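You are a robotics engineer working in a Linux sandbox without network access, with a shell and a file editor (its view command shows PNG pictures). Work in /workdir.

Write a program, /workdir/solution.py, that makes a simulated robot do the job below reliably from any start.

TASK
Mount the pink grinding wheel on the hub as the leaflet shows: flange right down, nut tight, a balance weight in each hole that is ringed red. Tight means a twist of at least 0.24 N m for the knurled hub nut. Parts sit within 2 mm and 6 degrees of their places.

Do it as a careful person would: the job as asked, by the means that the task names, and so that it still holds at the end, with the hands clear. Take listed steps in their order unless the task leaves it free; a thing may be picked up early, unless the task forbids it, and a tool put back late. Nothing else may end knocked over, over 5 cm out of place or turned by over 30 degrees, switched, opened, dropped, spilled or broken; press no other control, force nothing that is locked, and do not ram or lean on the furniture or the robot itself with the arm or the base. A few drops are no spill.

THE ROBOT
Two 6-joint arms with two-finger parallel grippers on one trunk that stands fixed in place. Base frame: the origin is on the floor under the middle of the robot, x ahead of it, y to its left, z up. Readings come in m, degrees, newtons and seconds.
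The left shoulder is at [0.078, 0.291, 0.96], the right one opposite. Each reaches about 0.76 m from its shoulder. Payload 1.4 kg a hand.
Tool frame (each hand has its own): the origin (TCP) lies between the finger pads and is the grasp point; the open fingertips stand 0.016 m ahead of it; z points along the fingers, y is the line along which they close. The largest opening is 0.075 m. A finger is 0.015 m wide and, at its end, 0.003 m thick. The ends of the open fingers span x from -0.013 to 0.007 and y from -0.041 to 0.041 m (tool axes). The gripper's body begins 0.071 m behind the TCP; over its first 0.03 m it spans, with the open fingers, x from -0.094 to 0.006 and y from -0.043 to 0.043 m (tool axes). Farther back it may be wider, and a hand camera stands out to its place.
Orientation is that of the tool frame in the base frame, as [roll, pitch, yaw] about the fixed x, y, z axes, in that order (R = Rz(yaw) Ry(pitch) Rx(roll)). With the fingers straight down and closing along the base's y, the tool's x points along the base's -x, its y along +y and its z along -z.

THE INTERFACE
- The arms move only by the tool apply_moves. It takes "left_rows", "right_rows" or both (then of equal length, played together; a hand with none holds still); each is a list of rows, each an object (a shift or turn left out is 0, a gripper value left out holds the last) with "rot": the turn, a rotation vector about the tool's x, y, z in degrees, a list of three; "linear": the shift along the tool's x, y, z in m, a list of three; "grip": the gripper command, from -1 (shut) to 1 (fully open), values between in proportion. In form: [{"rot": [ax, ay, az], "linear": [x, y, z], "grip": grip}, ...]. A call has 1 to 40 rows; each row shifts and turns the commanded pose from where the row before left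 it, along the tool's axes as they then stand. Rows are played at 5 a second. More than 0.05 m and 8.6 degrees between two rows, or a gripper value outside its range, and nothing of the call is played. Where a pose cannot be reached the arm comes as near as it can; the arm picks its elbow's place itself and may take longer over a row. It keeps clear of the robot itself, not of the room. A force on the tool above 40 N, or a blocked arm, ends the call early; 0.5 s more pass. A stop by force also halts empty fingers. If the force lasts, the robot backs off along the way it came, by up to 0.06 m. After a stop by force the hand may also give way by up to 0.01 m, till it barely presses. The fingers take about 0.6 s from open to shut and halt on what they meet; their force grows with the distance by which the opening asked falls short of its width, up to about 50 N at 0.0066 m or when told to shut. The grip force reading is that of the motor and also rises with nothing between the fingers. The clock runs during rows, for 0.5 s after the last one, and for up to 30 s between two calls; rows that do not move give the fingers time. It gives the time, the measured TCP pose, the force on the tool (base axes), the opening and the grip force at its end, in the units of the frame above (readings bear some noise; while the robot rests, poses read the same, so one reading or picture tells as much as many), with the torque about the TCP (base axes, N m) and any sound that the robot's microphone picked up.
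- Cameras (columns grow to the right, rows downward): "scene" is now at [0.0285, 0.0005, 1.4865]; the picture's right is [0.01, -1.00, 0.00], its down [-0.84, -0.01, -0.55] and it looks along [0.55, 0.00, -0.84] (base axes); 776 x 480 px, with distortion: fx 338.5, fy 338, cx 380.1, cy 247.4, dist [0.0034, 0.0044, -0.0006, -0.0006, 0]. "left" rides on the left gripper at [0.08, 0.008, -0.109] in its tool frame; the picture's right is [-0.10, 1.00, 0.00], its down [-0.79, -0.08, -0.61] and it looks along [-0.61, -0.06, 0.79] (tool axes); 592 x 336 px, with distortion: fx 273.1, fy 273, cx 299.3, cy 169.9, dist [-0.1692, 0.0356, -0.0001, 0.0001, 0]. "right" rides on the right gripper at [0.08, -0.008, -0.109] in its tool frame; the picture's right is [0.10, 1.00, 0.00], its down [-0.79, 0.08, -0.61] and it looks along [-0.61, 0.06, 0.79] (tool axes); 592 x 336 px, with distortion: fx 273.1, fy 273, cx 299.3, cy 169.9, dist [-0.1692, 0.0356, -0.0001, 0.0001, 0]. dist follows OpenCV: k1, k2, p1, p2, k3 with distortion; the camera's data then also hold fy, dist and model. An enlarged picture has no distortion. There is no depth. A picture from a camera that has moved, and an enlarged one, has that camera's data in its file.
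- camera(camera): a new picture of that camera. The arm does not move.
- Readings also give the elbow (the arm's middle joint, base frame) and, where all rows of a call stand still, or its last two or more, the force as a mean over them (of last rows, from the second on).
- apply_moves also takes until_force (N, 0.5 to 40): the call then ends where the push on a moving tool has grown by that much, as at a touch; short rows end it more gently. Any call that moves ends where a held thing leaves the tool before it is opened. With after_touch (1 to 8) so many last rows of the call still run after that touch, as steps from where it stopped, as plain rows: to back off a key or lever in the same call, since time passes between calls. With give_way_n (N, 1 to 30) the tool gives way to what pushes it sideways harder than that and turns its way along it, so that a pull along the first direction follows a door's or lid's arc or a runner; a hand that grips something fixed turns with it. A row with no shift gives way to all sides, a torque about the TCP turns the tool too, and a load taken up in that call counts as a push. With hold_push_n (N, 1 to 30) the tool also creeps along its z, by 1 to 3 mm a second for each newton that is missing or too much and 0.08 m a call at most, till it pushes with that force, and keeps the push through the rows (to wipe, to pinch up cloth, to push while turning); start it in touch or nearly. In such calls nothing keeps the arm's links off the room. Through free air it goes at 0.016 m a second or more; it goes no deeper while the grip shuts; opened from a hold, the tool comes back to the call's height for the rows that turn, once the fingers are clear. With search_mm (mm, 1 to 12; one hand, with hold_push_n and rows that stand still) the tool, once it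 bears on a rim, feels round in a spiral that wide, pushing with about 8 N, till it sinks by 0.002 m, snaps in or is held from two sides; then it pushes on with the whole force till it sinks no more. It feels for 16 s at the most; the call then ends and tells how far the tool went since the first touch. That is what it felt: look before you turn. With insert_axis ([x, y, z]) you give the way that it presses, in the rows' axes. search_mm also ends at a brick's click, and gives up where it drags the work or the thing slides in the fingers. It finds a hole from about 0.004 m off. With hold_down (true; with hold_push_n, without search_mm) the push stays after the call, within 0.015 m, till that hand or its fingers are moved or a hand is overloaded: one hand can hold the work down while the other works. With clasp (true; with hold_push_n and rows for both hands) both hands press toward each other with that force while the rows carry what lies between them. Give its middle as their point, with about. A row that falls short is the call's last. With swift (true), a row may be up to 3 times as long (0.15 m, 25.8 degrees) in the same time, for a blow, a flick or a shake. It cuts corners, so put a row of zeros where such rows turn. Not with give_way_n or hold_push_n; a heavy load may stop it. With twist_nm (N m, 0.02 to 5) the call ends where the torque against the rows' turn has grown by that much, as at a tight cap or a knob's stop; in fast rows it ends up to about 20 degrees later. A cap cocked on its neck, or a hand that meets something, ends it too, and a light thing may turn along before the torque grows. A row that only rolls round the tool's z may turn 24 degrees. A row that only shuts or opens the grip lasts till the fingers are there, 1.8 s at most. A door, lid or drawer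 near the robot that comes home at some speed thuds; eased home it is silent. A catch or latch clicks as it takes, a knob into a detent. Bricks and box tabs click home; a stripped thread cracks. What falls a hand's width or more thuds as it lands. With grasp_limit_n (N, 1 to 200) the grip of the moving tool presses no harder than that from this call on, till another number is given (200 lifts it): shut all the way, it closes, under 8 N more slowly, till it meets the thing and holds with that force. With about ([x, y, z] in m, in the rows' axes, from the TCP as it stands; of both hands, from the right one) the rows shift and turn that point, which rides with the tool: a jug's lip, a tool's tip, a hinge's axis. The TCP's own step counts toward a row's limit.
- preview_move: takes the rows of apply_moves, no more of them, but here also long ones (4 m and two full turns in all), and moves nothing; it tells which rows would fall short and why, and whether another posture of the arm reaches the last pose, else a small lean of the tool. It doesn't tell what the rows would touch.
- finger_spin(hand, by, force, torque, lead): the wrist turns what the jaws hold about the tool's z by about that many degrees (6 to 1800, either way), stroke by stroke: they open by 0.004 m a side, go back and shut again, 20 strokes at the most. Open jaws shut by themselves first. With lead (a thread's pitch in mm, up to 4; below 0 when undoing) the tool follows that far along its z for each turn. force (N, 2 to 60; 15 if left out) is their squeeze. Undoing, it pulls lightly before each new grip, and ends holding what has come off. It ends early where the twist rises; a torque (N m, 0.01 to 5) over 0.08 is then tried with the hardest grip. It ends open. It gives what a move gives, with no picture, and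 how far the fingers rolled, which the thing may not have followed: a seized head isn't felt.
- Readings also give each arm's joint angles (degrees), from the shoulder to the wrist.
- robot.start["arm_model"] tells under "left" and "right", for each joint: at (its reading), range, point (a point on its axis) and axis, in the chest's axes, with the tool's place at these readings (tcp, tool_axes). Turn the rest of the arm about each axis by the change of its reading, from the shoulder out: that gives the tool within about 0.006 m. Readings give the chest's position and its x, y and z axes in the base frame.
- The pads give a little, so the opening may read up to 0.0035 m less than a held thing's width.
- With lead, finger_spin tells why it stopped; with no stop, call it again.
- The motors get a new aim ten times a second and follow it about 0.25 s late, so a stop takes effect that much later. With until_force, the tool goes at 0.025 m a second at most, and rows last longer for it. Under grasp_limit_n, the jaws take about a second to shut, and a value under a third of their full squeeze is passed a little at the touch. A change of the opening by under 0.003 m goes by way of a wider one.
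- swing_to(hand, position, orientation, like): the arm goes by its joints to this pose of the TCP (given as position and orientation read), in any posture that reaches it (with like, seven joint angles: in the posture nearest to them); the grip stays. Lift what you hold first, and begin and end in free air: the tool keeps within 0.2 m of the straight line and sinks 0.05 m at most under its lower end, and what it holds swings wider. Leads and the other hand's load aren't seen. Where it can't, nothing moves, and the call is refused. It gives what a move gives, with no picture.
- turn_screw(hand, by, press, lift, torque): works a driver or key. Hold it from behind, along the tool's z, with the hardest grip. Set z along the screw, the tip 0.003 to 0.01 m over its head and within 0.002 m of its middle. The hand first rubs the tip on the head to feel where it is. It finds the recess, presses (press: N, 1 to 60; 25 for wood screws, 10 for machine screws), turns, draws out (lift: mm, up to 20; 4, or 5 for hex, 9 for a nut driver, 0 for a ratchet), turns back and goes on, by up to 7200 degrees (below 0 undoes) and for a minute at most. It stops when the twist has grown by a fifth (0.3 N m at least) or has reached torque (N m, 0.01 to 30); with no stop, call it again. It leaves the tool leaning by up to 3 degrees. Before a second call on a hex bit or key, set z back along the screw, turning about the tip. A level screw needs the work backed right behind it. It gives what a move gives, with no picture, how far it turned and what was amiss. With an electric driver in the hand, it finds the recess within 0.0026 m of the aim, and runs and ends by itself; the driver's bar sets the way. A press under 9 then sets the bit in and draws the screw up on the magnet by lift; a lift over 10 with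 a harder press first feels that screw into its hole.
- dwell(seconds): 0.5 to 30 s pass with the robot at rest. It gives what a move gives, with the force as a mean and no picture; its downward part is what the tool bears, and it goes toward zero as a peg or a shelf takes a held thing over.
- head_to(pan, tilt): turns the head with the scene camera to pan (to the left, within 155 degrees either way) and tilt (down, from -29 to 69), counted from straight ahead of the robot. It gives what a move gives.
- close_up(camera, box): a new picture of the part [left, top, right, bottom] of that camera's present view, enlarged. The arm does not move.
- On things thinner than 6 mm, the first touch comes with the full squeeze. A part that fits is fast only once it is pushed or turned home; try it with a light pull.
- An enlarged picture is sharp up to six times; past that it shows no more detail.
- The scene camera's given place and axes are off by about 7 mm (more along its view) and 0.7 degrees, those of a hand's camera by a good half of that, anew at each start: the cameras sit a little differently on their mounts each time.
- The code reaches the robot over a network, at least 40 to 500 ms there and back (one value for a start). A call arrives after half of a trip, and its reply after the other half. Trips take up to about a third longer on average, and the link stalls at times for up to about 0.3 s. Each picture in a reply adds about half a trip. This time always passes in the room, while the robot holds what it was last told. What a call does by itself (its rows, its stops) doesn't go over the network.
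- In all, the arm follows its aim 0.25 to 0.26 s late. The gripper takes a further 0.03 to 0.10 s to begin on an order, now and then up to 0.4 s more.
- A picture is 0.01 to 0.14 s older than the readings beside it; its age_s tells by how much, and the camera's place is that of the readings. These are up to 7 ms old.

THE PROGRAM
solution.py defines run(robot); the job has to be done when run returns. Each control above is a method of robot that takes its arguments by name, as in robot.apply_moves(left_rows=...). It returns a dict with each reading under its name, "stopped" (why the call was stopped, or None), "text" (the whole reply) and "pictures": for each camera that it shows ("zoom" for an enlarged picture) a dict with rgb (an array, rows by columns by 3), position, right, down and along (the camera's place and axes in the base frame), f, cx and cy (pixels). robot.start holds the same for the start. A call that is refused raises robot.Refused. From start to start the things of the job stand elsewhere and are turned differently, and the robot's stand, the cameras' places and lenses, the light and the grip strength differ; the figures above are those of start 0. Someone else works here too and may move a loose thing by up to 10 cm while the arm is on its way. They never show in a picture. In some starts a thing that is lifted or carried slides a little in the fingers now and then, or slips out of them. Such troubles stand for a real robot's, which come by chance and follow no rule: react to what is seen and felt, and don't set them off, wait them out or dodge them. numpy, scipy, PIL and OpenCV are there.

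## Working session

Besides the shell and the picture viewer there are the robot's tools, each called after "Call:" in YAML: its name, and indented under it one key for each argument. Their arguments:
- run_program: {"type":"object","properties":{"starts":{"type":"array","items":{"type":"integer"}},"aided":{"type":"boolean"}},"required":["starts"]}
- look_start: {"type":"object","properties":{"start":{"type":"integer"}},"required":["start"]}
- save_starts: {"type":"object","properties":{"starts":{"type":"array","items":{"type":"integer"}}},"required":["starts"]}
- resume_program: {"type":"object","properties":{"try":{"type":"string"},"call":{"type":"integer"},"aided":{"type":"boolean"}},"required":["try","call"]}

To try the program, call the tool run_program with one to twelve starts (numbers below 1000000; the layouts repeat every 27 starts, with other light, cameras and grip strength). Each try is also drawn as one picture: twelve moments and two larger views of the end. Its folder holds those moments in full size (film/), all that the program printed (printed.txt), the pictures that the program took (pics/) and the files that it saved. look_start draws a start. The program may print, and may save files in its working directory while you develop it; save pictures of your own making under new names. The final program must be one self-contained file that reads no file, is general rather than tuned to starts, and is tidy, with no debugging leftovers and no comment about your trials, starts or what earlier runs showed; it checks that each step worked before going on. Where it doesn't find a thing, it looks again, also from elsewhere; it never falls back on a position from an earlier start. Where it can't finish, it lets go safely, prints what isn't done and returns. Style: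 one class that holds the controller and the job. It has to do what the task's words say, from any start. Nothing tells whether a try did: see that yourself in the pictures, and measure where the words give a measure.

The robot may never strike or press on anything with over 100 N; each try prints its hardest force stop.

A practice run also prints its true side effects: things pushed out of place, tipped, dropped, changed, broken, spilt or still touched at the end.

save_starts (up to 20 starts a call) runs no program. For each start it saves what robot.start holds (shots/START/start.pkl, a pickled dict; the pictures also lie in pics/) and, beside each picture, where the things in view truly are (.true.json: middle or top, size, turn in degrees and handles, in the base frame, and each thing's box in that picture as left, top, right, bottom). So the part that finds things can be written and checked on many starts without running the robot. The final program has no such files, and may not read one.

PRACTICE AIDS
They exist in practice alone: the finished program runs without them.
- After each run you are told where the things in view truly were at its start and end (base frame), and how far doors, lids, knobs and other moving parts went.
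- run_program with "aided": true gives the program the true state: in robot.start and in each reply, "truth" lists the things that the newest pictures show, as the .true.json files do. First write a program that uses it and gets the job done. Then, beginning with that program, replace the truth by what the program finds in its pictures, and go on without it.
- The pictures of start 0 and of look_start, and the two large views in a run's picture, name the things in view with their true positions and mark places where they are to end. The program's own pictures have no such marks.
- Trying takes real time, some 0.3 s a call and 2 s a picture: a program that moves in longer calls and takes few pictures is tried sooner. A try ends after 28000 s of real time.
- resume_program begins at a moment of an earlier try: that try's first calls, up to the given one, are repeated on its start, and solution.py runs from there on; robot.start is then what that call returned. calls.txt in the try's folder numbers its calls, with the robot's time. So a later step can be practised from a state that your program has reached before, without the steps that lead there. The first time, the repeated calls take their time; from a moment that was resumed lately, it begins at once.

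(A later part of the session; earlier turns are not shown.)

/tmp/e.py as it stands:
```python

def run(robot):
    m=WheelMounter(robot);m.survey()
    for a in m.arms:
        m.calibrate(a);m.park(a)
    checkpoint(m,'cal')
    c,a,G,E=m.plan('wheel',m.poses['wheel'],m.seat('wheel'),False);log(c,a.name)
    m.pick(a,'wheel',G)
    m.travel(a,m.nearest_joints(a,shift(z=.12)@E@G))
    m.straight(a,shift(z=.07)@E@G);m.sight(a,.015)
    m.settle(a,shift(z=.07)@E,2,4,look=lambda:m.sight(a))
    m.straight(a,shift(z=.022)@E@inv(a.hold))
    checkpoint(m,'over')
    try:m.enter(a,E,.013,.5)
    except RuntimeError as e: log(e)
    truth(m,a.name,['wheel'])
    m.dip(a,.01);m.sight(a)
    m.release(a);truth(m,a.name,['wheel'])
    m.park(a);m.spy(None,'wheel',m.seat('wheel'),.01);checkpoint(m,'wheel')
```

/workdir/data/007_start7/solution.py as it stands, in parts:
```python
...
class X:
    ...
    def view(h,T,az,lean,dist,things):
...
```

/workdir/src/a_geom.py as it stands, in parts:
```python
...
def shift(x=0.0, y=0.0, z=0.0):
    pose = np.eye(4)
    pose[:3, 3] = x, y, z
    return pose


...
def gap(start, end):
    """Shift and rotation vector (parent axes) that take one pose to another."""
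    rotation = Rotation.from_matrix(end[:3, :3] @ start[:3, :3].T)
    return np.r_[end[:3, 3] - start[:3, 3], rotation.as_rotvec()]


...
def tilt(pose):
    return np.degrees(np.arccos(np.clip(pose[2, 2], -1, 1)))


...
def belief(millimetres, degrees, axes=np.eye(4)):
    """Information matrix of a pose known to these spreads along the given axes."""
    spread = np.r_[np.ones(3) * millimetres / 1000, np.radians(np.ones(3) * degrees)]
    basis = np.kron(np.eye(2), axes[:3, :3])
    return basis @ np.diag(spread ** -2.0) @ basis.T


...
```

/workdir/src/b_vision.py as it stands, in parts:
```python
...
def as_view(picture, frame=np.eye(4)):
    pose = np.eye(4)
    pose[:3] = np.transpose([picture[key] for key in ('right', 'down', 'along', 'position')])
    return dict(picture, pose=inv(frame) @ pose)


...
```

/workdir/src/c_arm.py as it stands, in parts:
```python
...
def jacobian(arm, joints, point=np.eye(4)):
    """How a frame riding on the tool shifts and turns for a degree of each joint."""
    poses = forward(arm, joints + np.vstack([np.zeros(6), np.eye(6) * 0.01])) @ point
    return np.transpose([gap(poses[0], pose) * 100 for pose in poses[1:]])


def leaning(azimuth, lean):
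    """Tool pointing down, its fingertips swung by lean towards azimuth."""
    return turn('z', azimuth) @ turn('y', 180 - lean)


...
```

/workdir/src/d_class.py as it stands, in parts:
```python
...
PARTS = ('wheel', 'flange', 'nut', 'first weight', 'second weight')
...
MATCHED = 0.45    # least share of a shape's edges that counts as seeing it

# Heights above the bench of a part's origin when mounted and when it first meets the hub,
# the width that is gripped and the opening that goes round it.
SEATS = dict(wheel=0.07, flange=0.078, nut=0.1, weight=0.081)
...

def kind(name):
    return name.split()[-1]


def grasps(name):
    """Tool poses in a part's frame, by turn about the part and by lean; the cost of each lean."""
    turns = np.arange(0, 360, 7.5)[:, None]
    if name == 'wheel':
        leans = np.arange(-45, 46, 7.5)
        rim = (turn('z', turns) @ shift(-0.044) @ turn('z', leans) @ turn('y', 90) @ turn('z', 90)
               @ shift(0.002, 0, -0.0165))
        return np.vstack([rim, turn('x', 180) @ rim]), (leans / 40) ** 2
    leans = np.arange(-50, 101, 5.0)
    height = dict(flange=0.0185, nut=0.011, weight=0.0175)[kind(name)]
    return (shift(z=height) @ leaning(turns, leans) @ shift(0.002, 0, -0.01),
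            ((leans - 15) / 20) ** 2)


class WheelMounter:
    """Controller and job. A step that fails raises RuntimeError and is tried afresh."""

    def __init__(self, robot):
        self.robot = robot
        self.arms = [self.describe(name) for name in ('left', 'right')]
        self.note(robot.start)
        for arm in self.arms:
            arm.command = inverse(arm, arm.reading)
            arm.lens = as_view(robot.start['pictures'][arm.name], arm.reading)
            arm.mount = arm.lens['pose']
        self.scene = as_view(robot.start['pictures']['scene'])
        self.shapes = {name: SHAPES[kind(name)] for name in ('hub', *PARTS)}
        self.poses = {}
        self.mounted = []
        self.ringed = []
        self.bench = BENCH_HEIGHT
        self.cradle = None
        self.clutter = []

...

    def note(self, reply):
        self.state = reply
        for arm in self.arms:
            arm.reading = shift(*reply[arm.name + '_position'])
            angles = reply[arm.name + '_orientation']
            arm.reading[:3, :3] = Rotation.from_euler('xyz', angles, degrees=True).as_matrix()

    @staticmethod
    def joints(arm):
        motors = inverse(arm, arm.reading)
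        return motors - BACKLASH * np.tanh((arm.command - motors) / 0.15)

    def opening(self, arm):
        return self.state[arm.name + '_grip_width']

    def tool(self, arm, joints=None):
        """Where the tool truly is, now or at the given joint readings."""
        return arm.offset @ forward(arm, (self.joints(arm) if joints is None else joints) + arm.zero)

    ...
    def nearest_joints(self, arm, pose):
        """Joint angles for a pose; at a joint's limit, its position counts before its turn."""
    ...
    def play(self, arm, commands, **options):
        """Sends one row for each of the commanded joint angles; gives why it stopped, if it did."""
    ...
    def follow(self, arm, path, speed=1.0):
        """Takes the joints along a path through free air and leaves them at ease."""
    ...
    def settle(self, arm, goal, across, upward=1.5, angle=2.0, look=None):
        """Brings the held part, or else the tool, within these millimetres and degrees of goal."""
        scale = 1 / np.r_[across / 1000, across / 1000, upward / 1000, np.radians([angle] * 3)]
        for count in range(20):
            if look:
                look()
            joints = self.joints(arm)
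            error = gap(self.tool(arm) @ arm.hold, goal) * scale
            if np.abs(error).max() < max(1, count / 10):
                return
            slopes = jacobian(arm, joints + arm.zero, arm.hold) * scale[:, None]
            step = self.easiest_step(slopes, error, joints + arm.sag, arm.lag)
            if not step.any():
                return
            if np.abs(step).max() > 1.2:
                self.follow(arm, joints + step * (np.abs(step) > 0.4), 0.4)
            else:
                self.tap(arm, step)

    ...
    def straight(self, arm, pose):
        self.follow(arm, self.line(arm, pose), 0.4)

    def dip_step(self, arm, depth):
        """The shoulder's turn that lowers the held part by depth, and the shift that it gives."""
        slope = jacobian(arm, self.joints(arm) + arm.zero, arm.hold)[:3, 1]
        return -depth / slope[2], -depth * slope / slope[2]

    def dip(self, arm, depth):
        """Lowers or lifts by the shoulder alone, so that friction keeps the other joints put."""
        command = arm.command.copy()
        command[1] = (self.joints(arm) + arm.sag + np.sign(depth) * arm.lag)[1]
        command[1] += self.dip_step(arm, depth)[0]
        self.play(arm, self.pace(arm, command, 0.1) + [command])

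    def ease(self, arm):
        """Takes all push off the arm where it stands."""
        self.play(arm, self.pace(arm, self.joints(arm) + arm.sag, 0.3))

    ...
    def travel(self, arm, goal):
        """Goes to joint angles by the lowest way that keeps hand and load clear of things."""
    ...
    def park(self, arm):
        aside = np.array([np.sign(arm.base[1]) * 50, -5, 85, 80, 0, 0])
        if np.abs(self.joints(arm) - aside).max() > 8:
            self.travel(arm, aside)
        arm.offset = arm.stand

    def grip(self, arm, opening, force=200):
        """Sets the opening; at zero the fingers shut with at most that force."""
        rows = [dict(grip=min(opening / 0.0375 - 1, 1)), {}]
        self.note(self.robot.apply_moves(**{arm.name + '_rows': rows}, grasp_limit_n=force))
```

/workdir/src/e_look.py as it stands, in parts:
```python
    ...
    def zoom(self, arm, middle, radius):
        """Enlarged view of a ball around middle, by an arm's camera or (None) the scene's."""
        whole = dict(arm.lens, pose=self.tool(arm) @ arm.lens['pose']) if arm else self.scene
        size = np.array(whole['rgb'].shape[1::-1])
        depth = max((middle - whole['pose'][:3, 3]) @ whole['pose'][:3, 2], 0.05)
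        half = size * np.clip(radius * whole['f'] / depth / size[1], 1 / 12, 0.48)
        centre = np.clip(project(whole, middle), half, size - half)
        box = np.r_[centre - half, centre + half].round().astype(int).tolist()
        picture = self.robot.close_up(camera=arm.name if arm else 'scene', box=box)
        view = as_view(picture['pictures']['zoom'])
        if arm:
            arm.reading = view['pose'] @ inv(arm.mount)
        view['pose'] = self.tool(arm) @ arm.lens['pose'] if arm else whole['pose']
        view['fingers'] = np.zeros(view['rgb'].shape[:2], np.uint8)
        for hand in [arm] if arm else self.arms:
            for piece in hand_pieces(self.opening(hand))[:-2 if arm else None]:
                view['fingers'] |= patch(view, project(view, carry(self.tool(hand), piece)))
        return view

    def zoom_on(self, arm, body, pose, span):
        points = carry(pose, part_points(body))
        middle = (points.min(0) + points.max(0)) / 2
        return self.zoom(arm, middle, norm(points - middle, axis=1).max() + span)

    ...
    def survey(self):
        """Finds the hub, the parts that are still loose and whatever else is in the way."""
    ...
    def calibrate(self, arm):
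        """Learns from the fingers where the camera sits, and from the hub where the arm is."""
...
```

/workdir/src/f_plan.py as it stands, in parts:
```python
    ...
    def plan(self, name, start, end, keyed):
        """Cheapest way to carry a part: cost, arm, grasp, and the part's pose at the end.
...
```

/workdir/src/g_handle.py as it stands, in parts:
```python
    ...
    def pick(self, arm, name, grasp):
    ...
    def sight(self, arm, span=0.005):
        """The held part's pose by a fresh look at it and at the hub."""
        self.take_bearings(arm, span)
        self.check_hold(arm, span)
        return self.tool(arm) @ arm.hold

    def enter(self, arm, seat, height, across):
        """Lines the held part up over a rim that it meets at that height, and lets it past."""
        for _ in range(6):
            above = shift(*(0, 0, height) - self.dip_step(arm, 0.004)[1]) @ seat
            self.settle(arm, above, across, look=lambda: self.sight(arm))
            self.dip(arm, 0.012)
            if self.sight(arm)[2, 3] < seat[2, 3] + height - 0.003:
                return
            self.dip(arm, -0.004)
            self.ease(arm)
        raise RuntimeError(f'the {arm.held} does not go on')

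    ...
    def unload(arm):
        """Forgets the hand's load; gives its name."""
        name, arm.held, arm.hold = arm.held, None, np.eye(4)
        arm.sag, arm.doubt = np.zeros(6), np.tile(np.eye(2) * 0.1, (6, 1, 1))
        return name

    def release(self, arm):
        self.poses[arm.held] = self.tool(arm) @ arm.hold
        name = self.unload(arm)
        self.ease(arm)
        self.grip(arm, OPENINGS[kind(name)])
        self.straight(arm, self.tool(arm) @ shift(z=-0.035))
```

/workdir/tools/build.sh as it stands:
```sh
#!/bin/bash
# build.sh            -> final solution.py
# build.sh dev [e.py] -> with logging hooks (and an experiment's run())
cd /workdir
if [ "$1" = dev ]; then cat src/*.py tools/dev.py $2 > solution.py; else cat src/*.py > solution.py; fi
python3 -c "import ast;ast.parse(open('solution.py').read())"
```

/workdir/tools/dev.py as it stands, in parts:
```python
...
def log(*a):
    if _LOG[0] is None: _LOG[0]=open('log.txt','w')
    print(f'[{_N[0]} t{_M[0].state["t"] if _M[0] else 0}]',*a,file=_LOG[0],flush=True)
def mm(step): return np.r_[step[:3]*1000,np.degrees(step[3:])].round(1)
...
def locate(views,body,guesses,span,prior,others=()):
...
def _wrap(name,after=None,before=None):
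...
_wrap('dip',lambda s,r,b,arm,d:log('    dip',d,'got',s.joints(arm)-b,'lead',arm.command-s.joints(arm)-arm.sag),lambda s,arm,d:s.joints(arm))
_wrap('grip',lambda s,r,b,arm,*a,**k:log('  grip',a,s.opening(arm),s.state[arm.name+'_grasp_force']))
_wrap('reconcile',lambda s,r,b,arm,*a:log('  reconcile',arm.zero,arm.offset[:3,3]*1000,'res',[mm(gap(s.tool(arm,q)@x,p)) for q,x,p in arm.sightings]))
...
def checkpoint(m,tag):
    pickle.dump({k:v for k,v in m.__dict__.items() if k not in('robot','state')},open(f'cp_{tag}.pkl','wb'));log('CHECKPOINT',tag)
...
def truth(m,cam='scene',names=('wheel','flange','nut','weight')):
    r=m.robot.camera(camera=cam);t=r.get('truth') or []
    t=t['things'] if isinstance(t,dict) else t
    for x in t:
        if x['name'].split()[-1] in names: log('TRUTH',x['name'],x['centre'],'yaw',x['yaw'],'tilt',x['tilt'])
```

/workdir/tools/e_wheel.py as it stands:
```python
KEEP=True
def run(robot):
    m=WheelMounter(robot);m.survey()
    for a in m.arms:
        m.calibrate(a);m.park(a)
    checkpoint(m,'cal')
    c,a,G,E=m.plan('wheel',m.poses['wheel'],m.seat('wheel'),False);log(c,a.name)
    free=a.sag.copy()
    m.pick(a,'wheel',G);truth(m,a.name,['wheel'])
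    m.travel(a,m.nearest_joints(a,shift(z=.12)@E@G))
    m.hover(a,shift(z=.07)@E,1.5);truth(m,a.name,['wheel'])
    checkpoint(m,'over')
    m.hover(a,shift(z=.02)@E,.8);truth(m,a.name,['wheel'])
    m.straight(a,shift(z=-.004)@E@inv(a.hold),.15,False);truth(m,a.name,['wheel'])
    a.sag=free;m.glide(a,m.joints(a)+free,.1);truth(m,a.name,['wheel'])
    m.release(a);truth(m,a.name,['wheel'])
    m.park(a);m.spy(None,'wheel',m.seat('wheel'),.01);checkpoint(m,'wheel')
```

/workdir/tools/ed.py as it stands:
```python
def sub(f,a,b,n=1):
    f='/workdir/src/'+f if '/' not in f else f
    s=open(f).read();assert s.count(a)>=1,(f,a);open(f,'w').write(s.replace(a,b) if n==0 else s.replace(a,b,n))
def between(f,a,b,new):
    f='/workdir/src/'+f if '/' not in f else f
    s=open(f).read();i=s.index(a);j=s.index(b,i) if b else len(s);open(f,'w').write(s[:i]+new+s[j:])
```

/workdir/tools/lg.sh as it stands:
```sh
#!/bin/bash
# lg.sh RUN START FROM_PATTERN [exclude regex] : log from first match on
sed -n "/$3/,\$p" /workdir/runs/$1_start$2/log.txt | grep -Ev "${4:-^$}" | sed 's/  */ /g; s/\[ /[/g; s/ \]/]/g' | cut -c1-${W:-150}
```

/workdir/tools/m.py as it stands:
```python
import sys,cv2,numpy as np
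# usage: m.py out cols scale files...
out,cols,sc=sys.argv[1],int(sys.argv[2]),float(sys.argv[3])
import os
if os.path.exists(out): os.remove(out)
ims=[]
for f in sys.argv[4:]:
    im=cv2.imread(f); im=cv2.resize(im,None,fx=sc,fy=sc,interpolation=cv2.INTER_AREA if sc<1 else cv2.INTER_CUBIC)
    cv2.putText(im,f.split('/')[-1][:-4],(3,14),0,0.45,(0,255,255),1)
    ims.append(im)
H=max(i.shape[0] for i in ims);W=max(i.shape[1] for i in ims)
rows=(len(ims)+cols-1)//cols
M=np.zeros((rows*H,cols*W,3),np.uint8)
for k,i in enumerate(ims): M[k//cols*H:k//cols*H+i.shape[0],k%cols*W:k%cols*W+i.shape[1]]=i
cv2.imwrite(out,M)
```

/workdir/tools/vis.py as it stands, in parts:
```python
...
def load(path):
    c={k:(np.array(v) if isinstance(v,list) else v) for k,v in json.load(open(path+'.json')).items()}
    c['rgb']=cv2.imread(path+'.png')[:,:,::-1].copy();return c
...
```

```bash
cd /workdir && W=200 tools/lg.sh 021 9 'CHECKPOINT over' 'tap|SIGHT' | sed -n '1,8p;24,50p'; python3 - <<'E'
import json,glob
fs=sorted(glob.glob('/workdir/runs/021_start9/pics/*.json'))
for f in fs[30:75]:
    d=json.load(open(f))
    if d['position'][2]<1.3: print(f[-13:],d['position'],end=' | ')
E
python3 tools/m.py /tmp/a.png 2 1 runs/021_start9/fit0061_*.jpg runs/021_start9/fit0062_*.jpg runs/021_start9/fit0106_*.jpg runs/021_start9/fit0107_*.jpg
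```

```text
[57 t101.6] CHECKPOINT over
[58 t101.6] fit hub q 0.69 d [-0.7 1.6 0.4 0. 0.1 -0.] at [500.6 35.3 743.7] tilt 0.4
[59 t101.6] fit wheel q 0.76 d [0.1 -0. 0. 0. 0.1 -0.] at [502.1 35.3 835.] tilt 0.9
[60 t104.8] follow l 1 [-57. 68. 99. -77. -73. 87.] err [-0.32 0.11 -0.06 -0.3 -0.06 0.11] sag [-0.1 -0.9 -1. -1.6 0.2 1.8] lag [0.6 1.4 0.6 1.2 1.2 0.9]
[61 t104.8] fit hub q 0.69 d [-0.5 -0.3 -0.1 -0.1 0.3 -0.1] at [500.8 33.5 743.3] tilt 0.6
[62 t104.8] fit wheel q 0.75 d [0.1 0.1 -0.1 -0.1 0.3 0.] at [502.3 35.2 830.7] tilt 0.6
[64 t107.7] fit hub q 0.68 d [0.1 -0.3 -0.1 -0. -0.2 -0.1] at [501.4 33.5 743.2] tilt 0.6
[65 t107.7] fit wheel q 0.76 d [0.1 0.2 -0. -0.1 -0.2 0.] at [503.3 34. 829.4] tilt 0.9
[89 t130.6] fit wheel q 0.76 d [-0.1 0. 0.1 -0. 0.1 0.] at [503.6 35.6 829.6] tilt 0.9
[91 t133.5] fit hub q 0.68 d [0.7 0.8 0.1 -0. 0.1 0.] at [502. 34.5 743.4] tilt 0.5
[92 t133.5] fit wheel q 0.75 d [0. 0. 0.1 -0. 0.1 0.] at [503.6 35.6 830.] tilt 0.8
[94 t136.3] fit hub q 0.68 d [-0.2 -0.4 0. 0.1 -0.1 -0.] at [501.1 33.3 743.4] tilt 0.4
[95 t136.3] fit wheel q 0.75 d [0.1 -0. -0.2 0.1 -0.1 -0.] at [503.9 35.7 829.8] tilt 0.7
[97 t139.2] fit hub q 0.67 d [0.3 0.7 -0.1 0. -0.1 0.1] at [501.6 34.4 743.3] tilt 0.4
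[98 t139.2] fit wheel q 0.76 d [-0.1 -0. 0.1 -0. -0.1 0.] at [503.9 35.8 830.8] tilt 0.5
[100 t142.0] fit hub q 0.68 d [-0.9 -0.7 0.2 -0. 0.2 -0.2] at [500.4 33.1 743.5] tilt 0.5
[101 t142.0] fit wheel q 0.76 d [0.1 0. 0. -0. 0.2 0.] at [504.1 35.8 831.] tilt 0.4
[103 t144.9] fit hub q 0.70 d [0.6 0.6 0. 0.1 -0.2 0.2] at [501.9 34.3 743.4] tilt 0.5
[104 t144.9] fit wheel q 0.74 d [-0.2 -0.2 0. 0.1 -0.2 -0.] at [503.6 36.3 830.8] tilt 0.5
[106 t147.7] fit hub q 0.66 d [-0.4 -0.1 -0.1 -0. -0. -0.1] at [500.9 33.6 743.3] tilt 0.5
[107 t147.7] fit wheel q 0.75 d [0.3 0.2 -0.3 -0. -0. 0.] at [503.9 36.2 830.6] tilt 0.5
[109 t150.6] fit hub q 0.66 d [0.3 -0.9 -0.1 -0. -0. -0.2] at [501.6 32.8 743.3] tilt 0.5
[110 t150.6] fit wheel q 0.75 d [-0.2 -0.1 0.2 -0. -0. -0.] at [503.1 34.9 830.9] tilt 0.5
[112 t153.4] fit hub q 0.66 d [0.2 0.5 0.1 -0.1 0.1 0.1] at [501.6 34.3 743.4] tilt 0.6
[113 t153.4] fit wheel q 0.75 d [-0.1 0.1 0.2 -0.1 0.1 0.] at [503. 34.7 831.] tilt 0.5
[115 t156.3] fit hub q 0.67 d [-0.5 0.5 -0. -0. 0. 0.1] at [500.8 34.3 743.3] tilt 0.5
[116 t156.3] fit wheel q 0.76 d [-0.1 0. 0.1 -0. 0.1 0.] at [503.1 34.6 830.2] tilt 1.1
[117 t159.1] settle 60 calls, left [0.2 0. 0.1 -0.5 -0.6 -0.6]
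[118 t161.7] dip 0.012 got [-0.13 0.67 0.08 0.29 0.04 0.] lead [0.37 2.28 -0.06 0.38 0.08 0.13]
[119 t161.7] fit hub q 0.70 d [-0.5 -0.2 -1.2 0.2 0.5 -0.2] at [500.8 33.5 742.2] tilt 0.5
[120 t161.7] fit wheel q 0.76 d [0.5 -0.2 -0.3 0.1 0.4 0.] at [502.5 36. 825.8] tilt 1.3
[121 t166.2] dip -0.004 got [-0.3 -0.19 0.04 -0.16 -0.07 -0.06] lead [0.33 -1.71 0.06 0.46 0.05 0.09]
[123 t167.6] fit hub q 0.70 d [-0.5 -1. 0.9 -0.2 -0.1 0.] at [500.8 32.7 744.3] tilt 0.7
[124 t167.6] fit wheel q 0.76 d [0. 0.1 -0.1 -0.1 -0.1 0.] at [502.6 35.7 826.] tilt 1.3
[125 t170.7] follow l 1 [-57. 69. 98. -77. -73. 88.] err [-0.16 0.09 -0.03 0.77 0.05 -0.19] sag [-0.1 -0.9 -1. -2.2 0.2 2.] lag [0.6 1.4 0.6 1.3 1.2 1.]
070_zoom.json [0.3256, 0.0617, 0.8879] | 073_zoom.json [0.3251, 0.0559, 0.8368] | 077_zoom.json [0.3257, 0.0561, 0.8346] | 080_zoom.json [0.3262, 0.0561, 0.8351] | 084_zoom.json [0.3266, 0.0562, 0.8349] | 087_zoom.json [0.3268, 0.0562, 0.835] | 090_zoom.json [0.3269, 0.0563, 0.835] | 094_zoom.json [0.3267, 0.0562, 0.8351] | 097_zoom.json [0.3268, 0.0561, 0.835] | 101_zoom.json [0.3266, 0.0562, 0.8348] | 104_zoom.json [0.3266, 0.0561, 0.8349] | 108_zoom.json [0.3267, 0.0558, 0.8353] | 111_zoom.json [0.327, 0.056, 0.8354] | 114_zoom.json [0.3273, 0.0561, 0.8354] | 118_zoom.json [0.3272, 0.0562, 0.8351] | 121_zoom.json [0.3272, 0.0561, 0.8354] | 124_zoom.json [0.3268, 0.056, 0.8358] | 128_zoom.json [0.3267, 0.056, 0.8358] | 131_zoom.json [0.3265, 0.0551, 0.8358] | 134_zoom.json [0.3264, 0.0547, 0.8359] | 138_zoom.json [0.3264, 0.0549, 0.8361] | 142_zoom.json [0.3255, 0.056, 0.8315] | 147_zoom.json [0.3246, 0.0547, 0.8323] | 
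```

View /tmp/a.png

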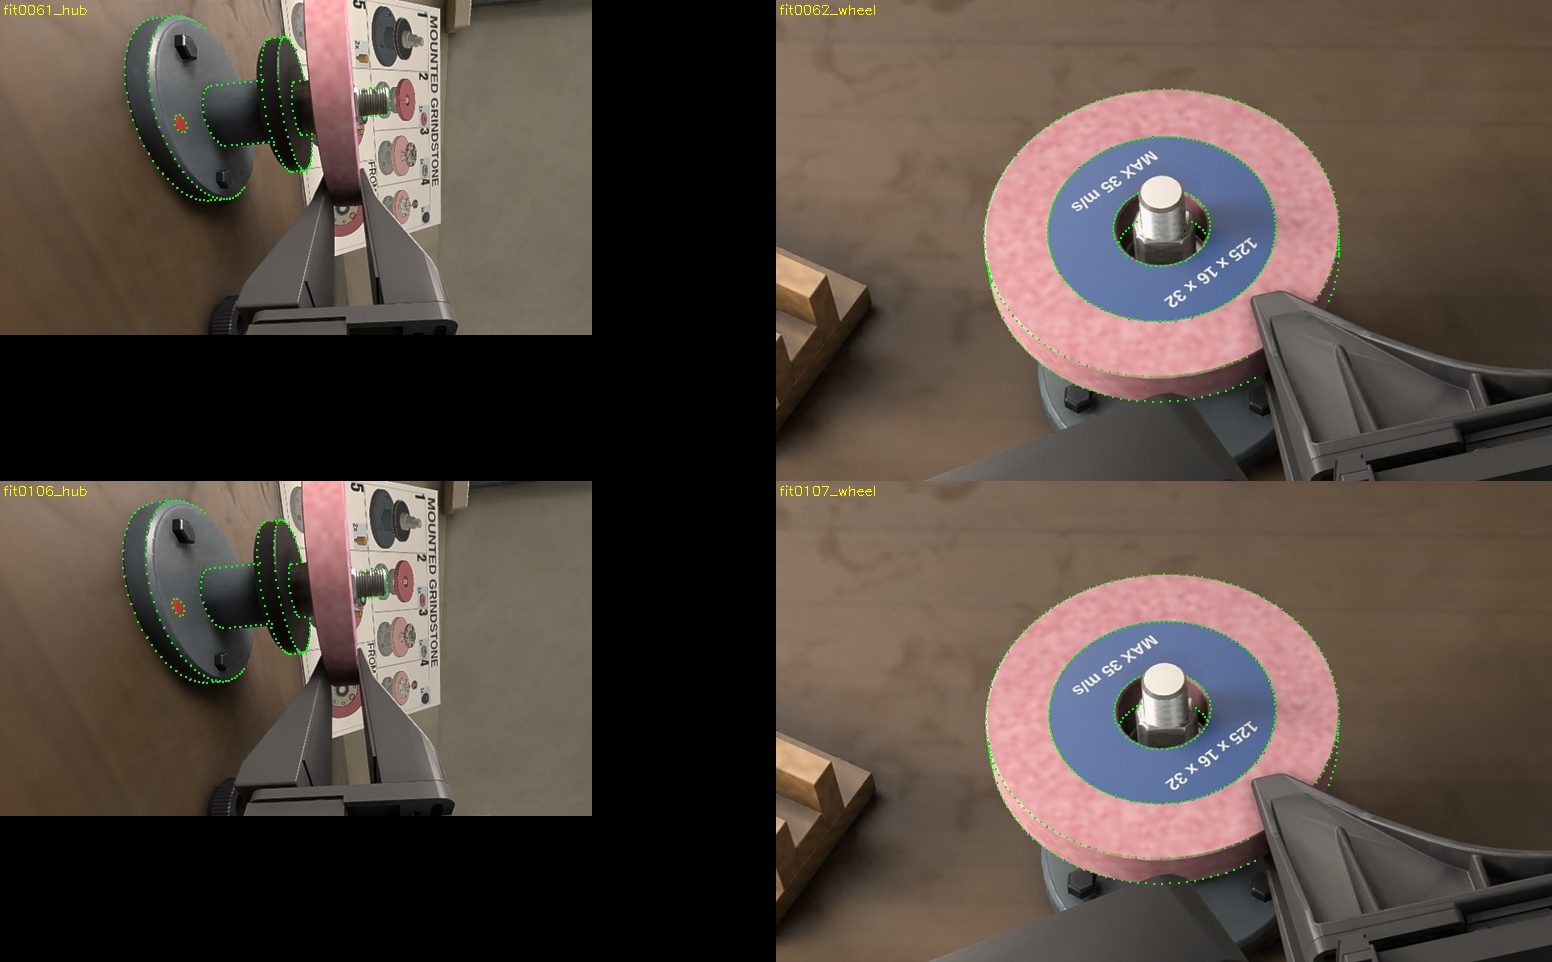

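```bash
cd /workdir && cp /tmp/e.py tools/e_wheel.py && cat > /tmp/e2.py <<'E'

def run(robot):
    m=WheelMounter(robot)
    a=m.arms[0]
    log(a.mount.round(4).tolist())
    for Q in (m.joints(a),[5,25,75,70,0,0],[10,25,85,10,30,60],[10,25,85,-50,-70,90],[40,25,85,50,50,-90]):
        m.follow(a,np.array(Q));m.note(robot.dwell(seconds=2))
        p=as_view(robot.camera(camera='left')['pictures']['left'],a.reading)['pose']
        z=as_view(robot.close_up(camera='left',box=[100,100,300,200])['pictures']['zoom'],a.reading)['pose']
        log(mm(gap(a.mount,p)),mm(gap(a.mount,z)),'world',mm(gap(a.reading@a.mount,a.reading@z)))
E
tools/build.sh dev /tmp/e2.py
```

```text
(no output)
```

Call:
run_program:
  starts: [9]
  aided: true

```text
start 9: the program ran to its end; ended at 41 s after 20 calls; force stops 0; side effects: none; picture: runs/022_start9/film.png
truly, at the start (base frame, m): pink grinding wheel middle [0.529, 0.245, 0.814], turned -116.0 degrees; wheel flange middle [0.596, -0.147, 0.751], turned 77.0 degrees; balance weight middle [0.36, -0.128, 0.751], turned 48.0 degrees; balance weight middle [0.382, -0.191, 0.751], turned -119.0 degrees; knurled hub nut middle [0.454, -0.071, 0.748], turned -172.0 degrees; small beech block middle [0.442, -0.16, 0.751], turned -90.0 degrees; wheel cradle middle [0.529, 0.245, 0.762], turned -116.0 degrees
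truly, at the end (base frame, m): pink grinding wheel middle [0.529, 0.245, 0.814], turned -116.0 degrees; wheel flange middle [0.596, -0.147, 0.751], turned 77.0 degrees; balance weight middle [0.36, -0.128, 0.751], turned 48.0 degrees; balance weight middle [0.382, -0.191, 0.751], turned -119.0 degrees; knurled hub nut middle [0.454, -0.071, 0.748], turned -172.0 degrees; small beech block middle [0.442, -0.16, 0.751], turned -90.0 degrees; bronze cage cover middle [0.602, 0.525, 0.757], turned -90.0 degrees; ribbed beech block middle [0.602, 0.525, 0.747], turned -90.0 degrees; steel roller middle [0.588, 0.624, 0.761], turned -90.0 degrees; steel roller middle [0.636, 0.624, 0.761], turned -90.0 degrees; wheel cradle middle [0.529, 0.245, 0.762], turned -116.0 degrees; steel roller middle [0.588, 0.668, 0.761], turned -90.0 degrees; steel roller middle [0.636, 0.668, 0.761], turned -90.0 degrees; steel roller middle [0.588, 0.712, 0.761], turned -90.0 degrees; drilled beech board middle [0.612, 0.69, 0.748], turned -90.0 degrees; steel roller middle [0.636, 0.712, 0.761], turned -90.0 degrees
```

```bash
cd /workdir && grep -v follow runs/022_start9/log.txt
```

```text
[0 t0.0] [[-0.0968, -0.7868, -0.6096, 0.081], [0.9953, -0.077, -0.0586, 0.0089], [-0.0009, -0.6123, 0.7906, -0.111], [0.0, 0.0, 0.0, 1.0]]
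[1 t4.5] [ 0.   0.1  0.   0.  -0.  -0. ] [ 0.   0.1  0.   0.  -0.  -0. ] world [-0.   0.1  0.  -0.  -0.   0. ]
[2 t12.0] [-0.4 -0.4 -0.2 -0.1  0.  -0. ] [-0.4 -0.4 -0.1 -0.1  0.1 -0. ] world [ 0.4 -0.3  0.2  0.1  0.1  0. ]
[3 t20.1] [-1.1 -0.1 -0.3  0.   0.1  0.1] [-1.  -0.  -0.3  0.   0.1  0.1] world [-0.3 -0.7  0.8  0.1  0.   0. ]
[4 t28.8] [-0.7  0.7  2.9  0.   0.1 -0. ] [-0.7  0.7  2.9  0.   0.1 -0. ] world [ 0.7  2.7  1.5 -0.  -0.   0. ]
[5 t40.3] [-0.4 -1.6 -0.3  0.1 -0.  -0. ] [-0.4 -1.6 -0.3  0.1 -0.  -0. ] world [ 0.9  1.3  0.4  0.  -0.1  0.1]
```

```bash
cd /workdir && python3 - <<'E'
exec(open('tools/ed.py').read())
sub('e_look.py',"""        view = as_view(picture['pictures']['zoom'])
        if arm:
            arm.reading = view['pose'] @ inv(arm.mount)
        view['pose'] = self.tool(arm) @ arm.lens['pose'] if arm else whole['pose']
""","""        view = dict(picture['pictures']['zoom'], pose=whole['pose'])
""")
sub('d_class.py',"            arm.mount = arm.lens['pose']\n","")
E
tools/build.sh dev /tmp/e.py
```

```text
(no output)
```

Call:
run_program:
  starts: [9,4]
  aided: true

```text
start 9: the program ran to its end; ended at 200 s after 136 calls; force stops 0; side effects: none; picture: runs/023_start9/film.png
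truly, at the start (base frame, m): pink grinding wheel middle [0.529, 0.245, 0.814], turned -116.0 degrees; wheel flange middle [0.596, -0.147, 0.751], turned 77.0 degrees; balance weight middle [0.36, -0.128, 0.751], turned 48.0 degrees; balance weight middle [0.382, -0.191, 0.751], turned -119.0 degrees; knurled hub nut middle [0.454, -0.071, 0.748], turned -172.0 degrees; small beech block middle [0.442, -0.16, 0.751], turned -90.0 degrees; wheel cradle middle [0.529, 0.245, 0.762], turned -116.0 degrees
truly, at the end (base frame, m): pink grinding wheel middle [0.502, 0.05, 0.81], turned 126.0 degrees; wheel flange middle [0.596, -0.147, 0.751], turned 77.0 degrees; balance weight middle [0.36, -0.128, 0.751], turned 48.0 degrees; balance weight middle [0.382, -0.191, 0.751], turned -119.0 degrees; knurled hub nut middle [0.454, -0.071, 0.748], turned -172.0 degrees

start 4: the program ran to its end; ended at 217 s after 184 calls; force stops 0; side effects: none; picture: runs/023_start4/film.png
truly, at the start (base frame, m): pink grinding wheel middle [0.414, 0.164, 0.814], turned -63.0 degrees; wheel flange middle [0.55, -0.066, 0.751], turned -21.0 degrees; balance weight middle [0.386, -0.036, 0.751], turned 40.0 degrees; balance weight middle [0.376, -0.179, 0.751], turned -165.0 degrees; knurled hub nut middle [0.362, 0.021, 0.748], turned -31.0 degrees; wheel cradle middle [0.414, 0.164, 0.762], turned -63.0 degrees; small beech block middle [0.442, -0.16, 0.751], turned -90.0 degrees
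truly, at the end (base frame, m): pink grinding wheel middle [0.502, 0.05, 0.81], turned -63.0 degrees; wheel flange middle [0.55, -0.066, 0.751], turned -21.0 degrees; balance weight middle [0.386, -0.036, 0.751], turned 40.0 degrees; balance weight middle [0.376, -0.179, 0.751], turned -165.0 degrees; knurled hub nut middle [0.362, 0.021, 0.748], turned -31.0 degrees
```

```bash
cd /workdir && tools/lg.sh 023 9 'CHECKPOINT over' ' fit ' | head -40;  tools/lg.sh 023 4 'CHECKPOINT over' ' fit ' | head -40
```

```text
[51 t95.7] CHECKPOINT over
[53 t95.7] SIGHT from seat [-0.3 0.4 21.3] axis [-0.2 0.3] yaw -142.2
[54 t98.8] follow l 1 [-57. 68. 100. -77. -73. 86.] err [-0.02 0.09 -0.18 0.17 -0.05 -0.28] sag [0.1 -1.4 -1. -1.5 0.2 1.5] lag [0.6 1.7 0.7 1.1 1.2 0
[56 t98.8] SIGHT from seat [0.4 -0.7 16.8] axis [0.4 0.6] yaw -142.4
[56 t98.8] settle 5 calls, left [0.3 -0.3 0.2 0.1 -0.4 -0.1]
[57 t102.8] dip 0.012 got [-0.08 0.77 0. -0.09 -0.05 0.04] lead [0.1 2.48 0.18 0.03 0.06 0.02]
[59 t102.8] SIGHT from seat [-0.2 0.5 11.8] axis [0.5 0.] yaw -142.3
[60 t107.4] dip -0.004 got [0.14 -0.3 -0.03 0.33 -0.02 -0.3] lead [-0.04 -1.9 0.21 -0.3 0.09 0.33]
[63 t108.9] SIGHT from seat [0.2 0.4 11.5] axis [0.5 0.4] yaw -142.1
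[64 t111.9] follow l 1 [-57. 69. 100. -78. -73. 87.] err [-0.06 0.06 -0.03 1.17 -0.07 -0.92] sag [0.1 -1.4 -1. -2.4 0.2 2.2] lag [0.6 1.7 0.7 1.4 1.2 
[66 t111.9] SIGHT from seat [0.2 0.4 14.1] axis [0.3 0.2] yaw -142.3
[67 t115.0] follow l 1 [-57. 69. 100. -80. -73. 89.] err [0.07 -0. 0.04 -0.81 0.14 0.83] sag [0.1 -1.4 -1. -1.7 0.2 1.4] lag [0.6 1.7 0.7 1.3 1.2 0.8]
[69 t115.0] SIGHT from seat [0. 0.5 19.2] axis [-0.5 0.4] yaw -142.4
[70 t117.8] tap [0. 0. 0. 0.89 0.41 -0.82] got [0.12 -0. -0.06 1.43 0.41 -1.2]
[72 t117.8] SIGHT from seat [0.9 -0.8 15.9] axis [0.1 0.3] yaw -142.7
[72 t117.8] settle 11 calls, left [-0.2 -0.3 1.1 -0.1 -0.1 0.2]
[73 t121.8] dip 0.012 got [-0.16 0.92 0.02 -0.94 0.03 0.7] lead [0.04 2.32 0.05 -0.49 -0.43 0.5]
[75 t121.8] SIGHT from seat [0.3 0.7 11.4] axis [0.1 -0.3] yaw -142.7
[76 t126.5] dip -0.004 got [0.09 -0.18 -0.08 -0.08 0.06 0.12] lead [-0.05 -2.03 0.12 -0.41 -0.49 0.38]
[79 t128.0] SIGHT from seat [0.6 0.4 11.7] axis [0.1 -0.3] yaw -142.5
[80 t131.2] follow l 1 [-57. 69. 100. -81. -73. 89.] err [0.01 -0.17 0.15 0.95 0.11 -0.77] sag [0.1 -1.4 -1. -2.5 0.2 2.1] lag [0.6 1.7 0.7 1.4 1.2 0.
[82 t131.2] SIGHT from seat [0.5 0.4 15.4] axis [-0.4 0.1] yaw -142.8
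[83 t134.1] tap [-0.08 0. 0. -0.85 0.27 0.] got [-0.34 0.06 -0.1 -0.96 -0.1 0.06]
[85 t134.1] SIGHT from seat [-0.9 -1.7 17.1] axis [-1. 1.] yaw -143.1
[86 t136.9] tap [0.21 0. 0. 0.29 0.28 0.] got [0.07 0.09 -0.06 -0.03 0.09 0.19]
[88 t136.9] SIGHT from seat [-0.3 -1.2 16.7] axis [-0.9 0.7] yaw -142.9
[89 t139.7] tap [0.11 0. 0. 0. 0.23 0.] got [0.24 -0.02 -0.12 0.16 0.19 -0.02]
[91 t139.7] SIGHT from seat [0.9 -0.9 17.2] axis [-0.8 0.7] yaw -143.1
[91 t139.7] settle 14 calls, left [-0.2 -0.2 -0.2 0.3 0.8 0.6]
[92 t143.8] dip 0.012 got [-0.17 1.04 0.1 -0.8 0.21 0.37] lead [-0.08 2.21 0.02 0.64 -0.4 -0.35]
[94 t143.8] SIGHT from seat [-0.1 0.5 11.2] axis [-0.8 0.2] yaw -143.0
[95 t148.4] dip -0.004 got [0.12 -0.2 -0.13 0.01 0.06 -0.2] lead [-0.2 -2. 0.15 0.63 -0.46 -0.15]
[98 t149.8] SIGHT from seat [0.1 0.3 11.4] axis [-0.9 0.4] yaw -142.8
[99 t152.7] tap [0. -0.62 0. 0. 0. 0.71] got [0.02 -0.04 0.05 0. 0.11 0.69]
[101 t152.7] SIGHT from seat [0.2 0.1 12.5] axis [-0.7 -0.4] yaw -142.9
[102 t155.5] tap [0. -0.55 0. -0.17 0. 0.] got [-0.03 0.01 0.01 -0.67 -0.05 0.32]
[104 t155.5] SIGHT from seat [0.3 -0.1 13.9] axis [-0.8 0.] yaw -143.0
[105 t158.3] tap [0. -0.42 0. 0. 0. 0.] got [-0.24 -0.03 -0.16 0.18 -0.08 0.01]
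[107 t158.3] SIGHT from seat [0.5 -0.2 14.1] axis [-0.9 -0.1] yaw -143.1
[108 t161.1] tap [0. -0.38 0. 0. 0. 0.] got [0.05 -0.01 -0.07 0.07 -0.05 0.01]
[57 t89.5] CHECKPOINT over
[59 t89.5] SIGHT from seat [3. -3.4 31.5] axis [-0.7 0.8] yaw -149.8
[60 t92.2] follow l 1 [-57. 67. 98. -72. -79. 82.] err [0.03 -0.29 0.03 -1.06 0.92 1.06] sag [0. -1.3 -0.8 -0.6 -0.1 0.4] lag [0.3 2. 0.9 1.6 0.9 1.]
[62 t92.2] SIGHT from seat [3.1 -3.5 22.3] axis [0.4 0.7] yaw -149.6
[63 t94.8] follow l 1 [-57. 67. 98. -70. -79. 80.] err [-0.11 -0.02 -0.09 0.14 0.73 -0.1] sag [0. -1.3 -0.8 -0.7 -0.5 0.4] lag [0.3 2. 0.9 1.6 1. 1.]
[65 t94.8] SIGHT from seat [2.9 -3.3 17.2] axis [0.9 1.] yaw -149.5
[66 t97.2] tap [0. 0. 0. 0.28 -0.78 0.] got [0.06 0.15 -0.12 -0.35 -0.72 -0.1]
[68 t97.2] SIGHT from seat [1.2 -1.2 16.9] axis [0.6 1.4] yaw -148.9
[69 t99.3] tap [0. 0. 0. 0.11 -0.14 0.] got [0.07 -0.14 0.05 0.75 -0.04 -0.96]
[71 t99.3] SIGHT from seat [1.1 -0.9 16.5] axis [0.6 1.6] yaw -149.0
[71 t99.3] settle 14 calls, left [-0.4 -0. 0.5 1.2 -0.8 -1.]
[72 t102.7] dip 0.012 got [-0.1 0.8 0.07 0.31 -0.03 -0.06] lead [0.04 2.79 -0.12 -1.06 0.07 1.02]
[74 t102.7] SIGHT from seat [0.3 0.4 11.5] axis [1. 0.8] yaw -148.9
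[75 t107.0] dip -0.004 got [0.1 -0.09 -0.14 -0.94 0.02 0.85] lead [-0.06 -2.43 0.02 -0.13 0.05 0.17]
[78 t108.3] SIGHT from seat [0.5 0.2 11.3] axis [0.8 1.1] yaw -148.8
[79 t110.8] follow l 1 [-57. 68. 97. -70. -80. 80.] err [-0.09 0.03 -0. 1.54 -0.04 -1.68] sag [0. -1.3 -0.8 -1.9 -0.5 1.6] lag [0.3 2. 0.9 2. 1. 1.5]
[81 t110.8] SIGHT from seat [0.5 0.2 13.6] axis [0.8 0.9] yaw -148.9
[82 t113.2] follow l 1 [-57. 68. 97. -73. -80. 83.] err [-0.02 0.08 0.08 -1.33 -0.03 1.1] sag [0. -1.3 -0.8 -0.6 -0.5 0.6] lag [0.3 2. 0.9 1.9 1. 1.4]
[84 t113.2] SIGHT from seat [0.6 0.2 18.6] axis [0.4 0.8] yaw -148.9
[85 t115.4] tap [-0.08 0. 0. 0.78 0.23 -0.64] got [-0.22 -0.12 0.06 1.21 -0. -0.83]
[87 t115.4] SIGHT from seat [-0.4 -1.7 17.4] axis [0.6 0.6] yaw -149.0
[88 t117.5] tap [0.15 0. 0. 0.16 0.2 0.] got [0.03 0.12 -0.13 0.59 0.02 -0.06]
[90 t117.5] SIGHT from seat [-0.1 -1.7 15.8] axis [0.9 0.1] yaw -149.2
[91 t119.8] tap [0.12 0. 0. -1.12 0. 0.] got [0.09 -0.07 0.02 -0.54 0.05 -0.32]
[93 t119.8] SIGHT from seat [0.3 -1. 16.9] axis [0.4 0.9] yaw -149.2
[93 t119.8] settle 17 calls, left [0.4 -0.1 0.1 0.5 -0.6 -0.8]
[94 t123.2] dip 0.012 got [0.01 0.79 -0.03 0.37 0.02 -0.02] lead [-0.11 2.8 0.01 0.17 -0.08 0.33]
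[96 t123.2] SIGHT from seat [-0.3 0.1 12.] axis [0.9 0.1] yaw -149.2
[97 t127.5] dip -0.004 got [-0. -0.18 -0.23 -0.15 -0.02 0.78] lead [-0.1 -2.34 0.24 0.32 -0.06 -0.44]
[100 t128.8] SIGHT from seat [0. -0.1 12.] axis [1.1 -0.4] yaw -149.1
[101 t131.4] follow l 1 [-57. 68. 97. -74. -80. 84.] err [0.04 0.07 0.11 0.52 -0.03 -0.07] sag [0. -1.3 -0.8 -1.1 -0.5 0.7] lag [0.3 2. 0.9 1.9 1. 1.4
[103 t131.4] SIGHT from seat [0. -0.1 15.6] axis [0.6 0.1] yaw -149.0
[104 t133.6] tap [0. 0. 0. -1. 0.26 0.] got [-0.1 0.02 -0.24 -0.93 0.16 -0.18]
[106 t133.6] SIGHT from seat [0.3 -0.6 17.2] axis [-0. 1.1] yaw -149.2
[107 t135.8] tap [0. 0. 0. 0.29 0.18 0.] got [-0.11 0. 0.07 1.03 0.02 -0.19]
[109 t135.8] SIGHT from seat [0.5 -0.8 15.2] axis [0.6 0.3] yaw -149.2
[110 t137.9] tap [0. 0. 0. -1.03 0.07 0.71] got [0.17 -0.03 0.02 -0.55 0.02 -0.05]
[112 t137.9] SIGHT from seat [0.4 -0.8 16.] axis [0.3 0.9] yaw -149.2
[112 t137.9] settle 14 calls, left [0.3 -0.3 1. 0.6 -0.5 -0.8]
[113 t141.4] dip 0.012 got [-0.15 0.75 -0.02 0.38 -0.05 -0.21] lead [-0.02 2.84 -0.01 0.17 0.04 0.26]
```

```bash
cd /workdir && python3 - <<'E'
exec(open('tools/ed.py').read())
D='d_class.py'
between(D,"\n# Heights above the bench of a part","def kind(",'''
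# By part: the height of its origin above the bench when mounted, the width that is gripped,
# and the openings that go round it and that let go of it.
SEATS = dict(wheel=0.07, flange=0.078, nut=0.1, weight=0.081)
WIDTHS = dict(wheel=0.016, flange=0.033, nut=0.03, weight=0.012)
OPENINGS = dict(wheel=0.04, flange=0.052, nut=0.046, weight=0.028)
RELEASES = dict(wheel=0.04, flange=0.046, nut=0.042, weight=0.019)
# The rims that a part passes on its way down: how far above its seat it meets each,
# how far towards the flat it keeps there, and how well it has to be lined up (millimetres).
RIMS = dict(wheel=[(55.3, 0, 2), (15, 0, 0.6)], flange=[(39.3, 1.2, 0.8), (21, 0.3, 0.6)],
            nut=[(17.3, 0, 0.5)], weight=[(7, 0, 0.35)])


''')
between(D,"    leans = np.arange(-50, 101, 5.0)","class WheelMounter",'''    leans = np.arange(-50, 101, 5.0)
    lowest = dict(flange=12, nut=3, weight=10.5)[kind(name)]    # the fingertips' corner
    heights = lowest + 6.5 * np.cos(np.radians(leans)) + 7 * np.abs(np.sin(np.radians(leans)))
    return (np.array([shift(z=height / 1000) for height in heights]) @ leaning(turns, leans)
            @ shift(0.002, 0, -0.01), ((leans - 15) / 20) ** 2)


''')
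between(D,"        scale = 1 / np.r_[across","            step = self.easiest_step",'''        scale = np.diag(1 / np.r_[np.array([across, across, upward]) / 1000, np.radians([angle] * 3)])
        if arm.held:    # what counts is where a dip will take it
            scale[:2, 2] = self.dip_step(arm, 1000 / across)[1][:2]
        for count in range(20):
            if look:
                look()
            joints = self.joints(arm)
            error = scale @ gap(self.tool(arm) @ arm.hold, goal)
            if np.abs(error).max() < max(1, count / 10):
                return
            slopes = scale @ jacobian(arm, joints + arm.zero, arm.hold)
''')
sub(D,"    def ease(self, arm):",'''    def work_in(self, arm, goal):
        """Presses the held part towards a pose, wiggling the joints so that nothing sticks."""
        start, end = self.joints(arm), self.nearest_joints(arm, goal @ inv(arm.hold))
        rows = np.arange(1, 31)[:, None]
        wiggle = np.sin(2 * np.pi * (rows / (5, 1, 7.5, 6, 6, 5) + (0, 0.25, 0, 0, 0.25, 0.25)))
        fading = np.clip(np.minimum(rows, 30 - rows) / 4, 0, 1)
        self.play(arm, start + (end - start) * np.minimum(rows / 18, 1) + arm.sag
                  + 1.3 * arm.lag * wiggle * fading)

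    def ease(self, arm):''')
G='g_handle.py'
between(G,"    def enter(self","    @staticmethod\n    def unload",'''    def enter(self, arm, rim, across):
        """Lines the held part up over a rim that it meets in that pose, and lets it past."""
        for _ in range(5):
            above = shift(*(0, 0, -0.001) - self.dip_step(arm, 0.0045)[1]) @ rim
            self.settle(arm, above, across, 2.5, 1.5, lambda: self.sight(arm))
            self.dip(arm, 0.012)
            if self.sight(arm)[2, 3] < rim[2, 3] - 0.0023:
                return
            self.work_in(arm, shift(z=-0.006) @ rim)
            if self.sight(arm)[2, 3] < rim[2, 3] - 0.0023:
                return
            self.straight(arm, shift(z=0.012) @ rim @ inv(arm.hold))
        raise RuntimeError(f'the {arm.held} does not go on')

''')
between(G,"    def release(self",None,'''    def release(self, arm):
        self.poses[arm.held] = self.tool(arm) @ arm.hold
        self.ease(arm)
        name = self.unload(arm)
        self.ease(arm)
        self.grip(arm, RELEASES[kind(name)])
        self.straight(arm, self.tool(arm) @ shift(z=-0.035))

    def place(self, arm, end):
        """Carries the held part to the hub and lets it down as far as it goes."""
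        rims = [(shift(*self.poses['hub'][:2, 0] * aside / 1000, height / 1000) @ end, across)
                for height, aside, across in RIMS[kind(arm.held)]]
        over = shift(z=0.02) @ rims[0][0] @ inv(arm.hold)
        self.travel(arm, self.nearest_joints(arm, shift(z=0.04) @ over))
        self.straight(arm, over)
        self.sight(arm, 0.015)
        for rim, across in rims:
            self.enter(arm, rim, across)
        for _ in range(2):
            self.work_in(arm, shift(z=-0.004) @ end)
            if self.sight(arm)[2, 3] < end[2, 3] + 0.002:
                break

    def seated(self, name):
        """Whether the scene camera shows a part in its place."""
        seat, body = self.seat(name), self.shapes[name]
        others = [(self.shapes[other], self.poses[other]) for other in ('hub', *self.mounted)
                  if other != name]
        view = self.zoom_on(None, body, seat, 0.012)
        pose, matched, _ = locate([view], body, [seat], 0.012, belief(5, 3), others)
        aside = (pose - seat)[:3, 3] @ view['pose'][:3, :3]
        return matched > MATCHED and norm(aside[:2]) < 0.001

''')
sub('tools/dev.py',"_wrap('grip',","_wrap('work_in',lambda s,r,b,arm,d:log('    work_in got',s.joints(arm)-b,'lead',arm.command-s.joints(arm)-arm.sag),lambda s,arm,d:s.joints(arm))\n_wrap('seated',lambda s,r,b,n:log('SEATED',n,r))\n_wrap('grip',")
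E
cat > /tmp/e.py <<'E'

def run(robot):
    m=WheelMounter(robot);m.survey()
    for a in m.arms:
        m.calibrate(a);m.park(a)
    checkpoint(m,'cal')
    for n in PARTS[:2]:
        c,a,G,E=m.plan(n,m.poses[n],m.seat(n),n=='flange');log('PLAN',c,a.name,180-tilt(G))
        m.pick(a,n,G);checkpoint(m,'held'+n)
        m.place(a,E);truth(m,a.name,[n])
        m.release(a);truth(m,a.name,[n])
        m.park(a)
        if not m.seated(n): return
        m.poses[n]=m.seat(n);m.mounted.append(n);m.survey();checkpoint(m,n)
E
tools/build.sh dev /tmp/e.py
```

```text
(no output)
```

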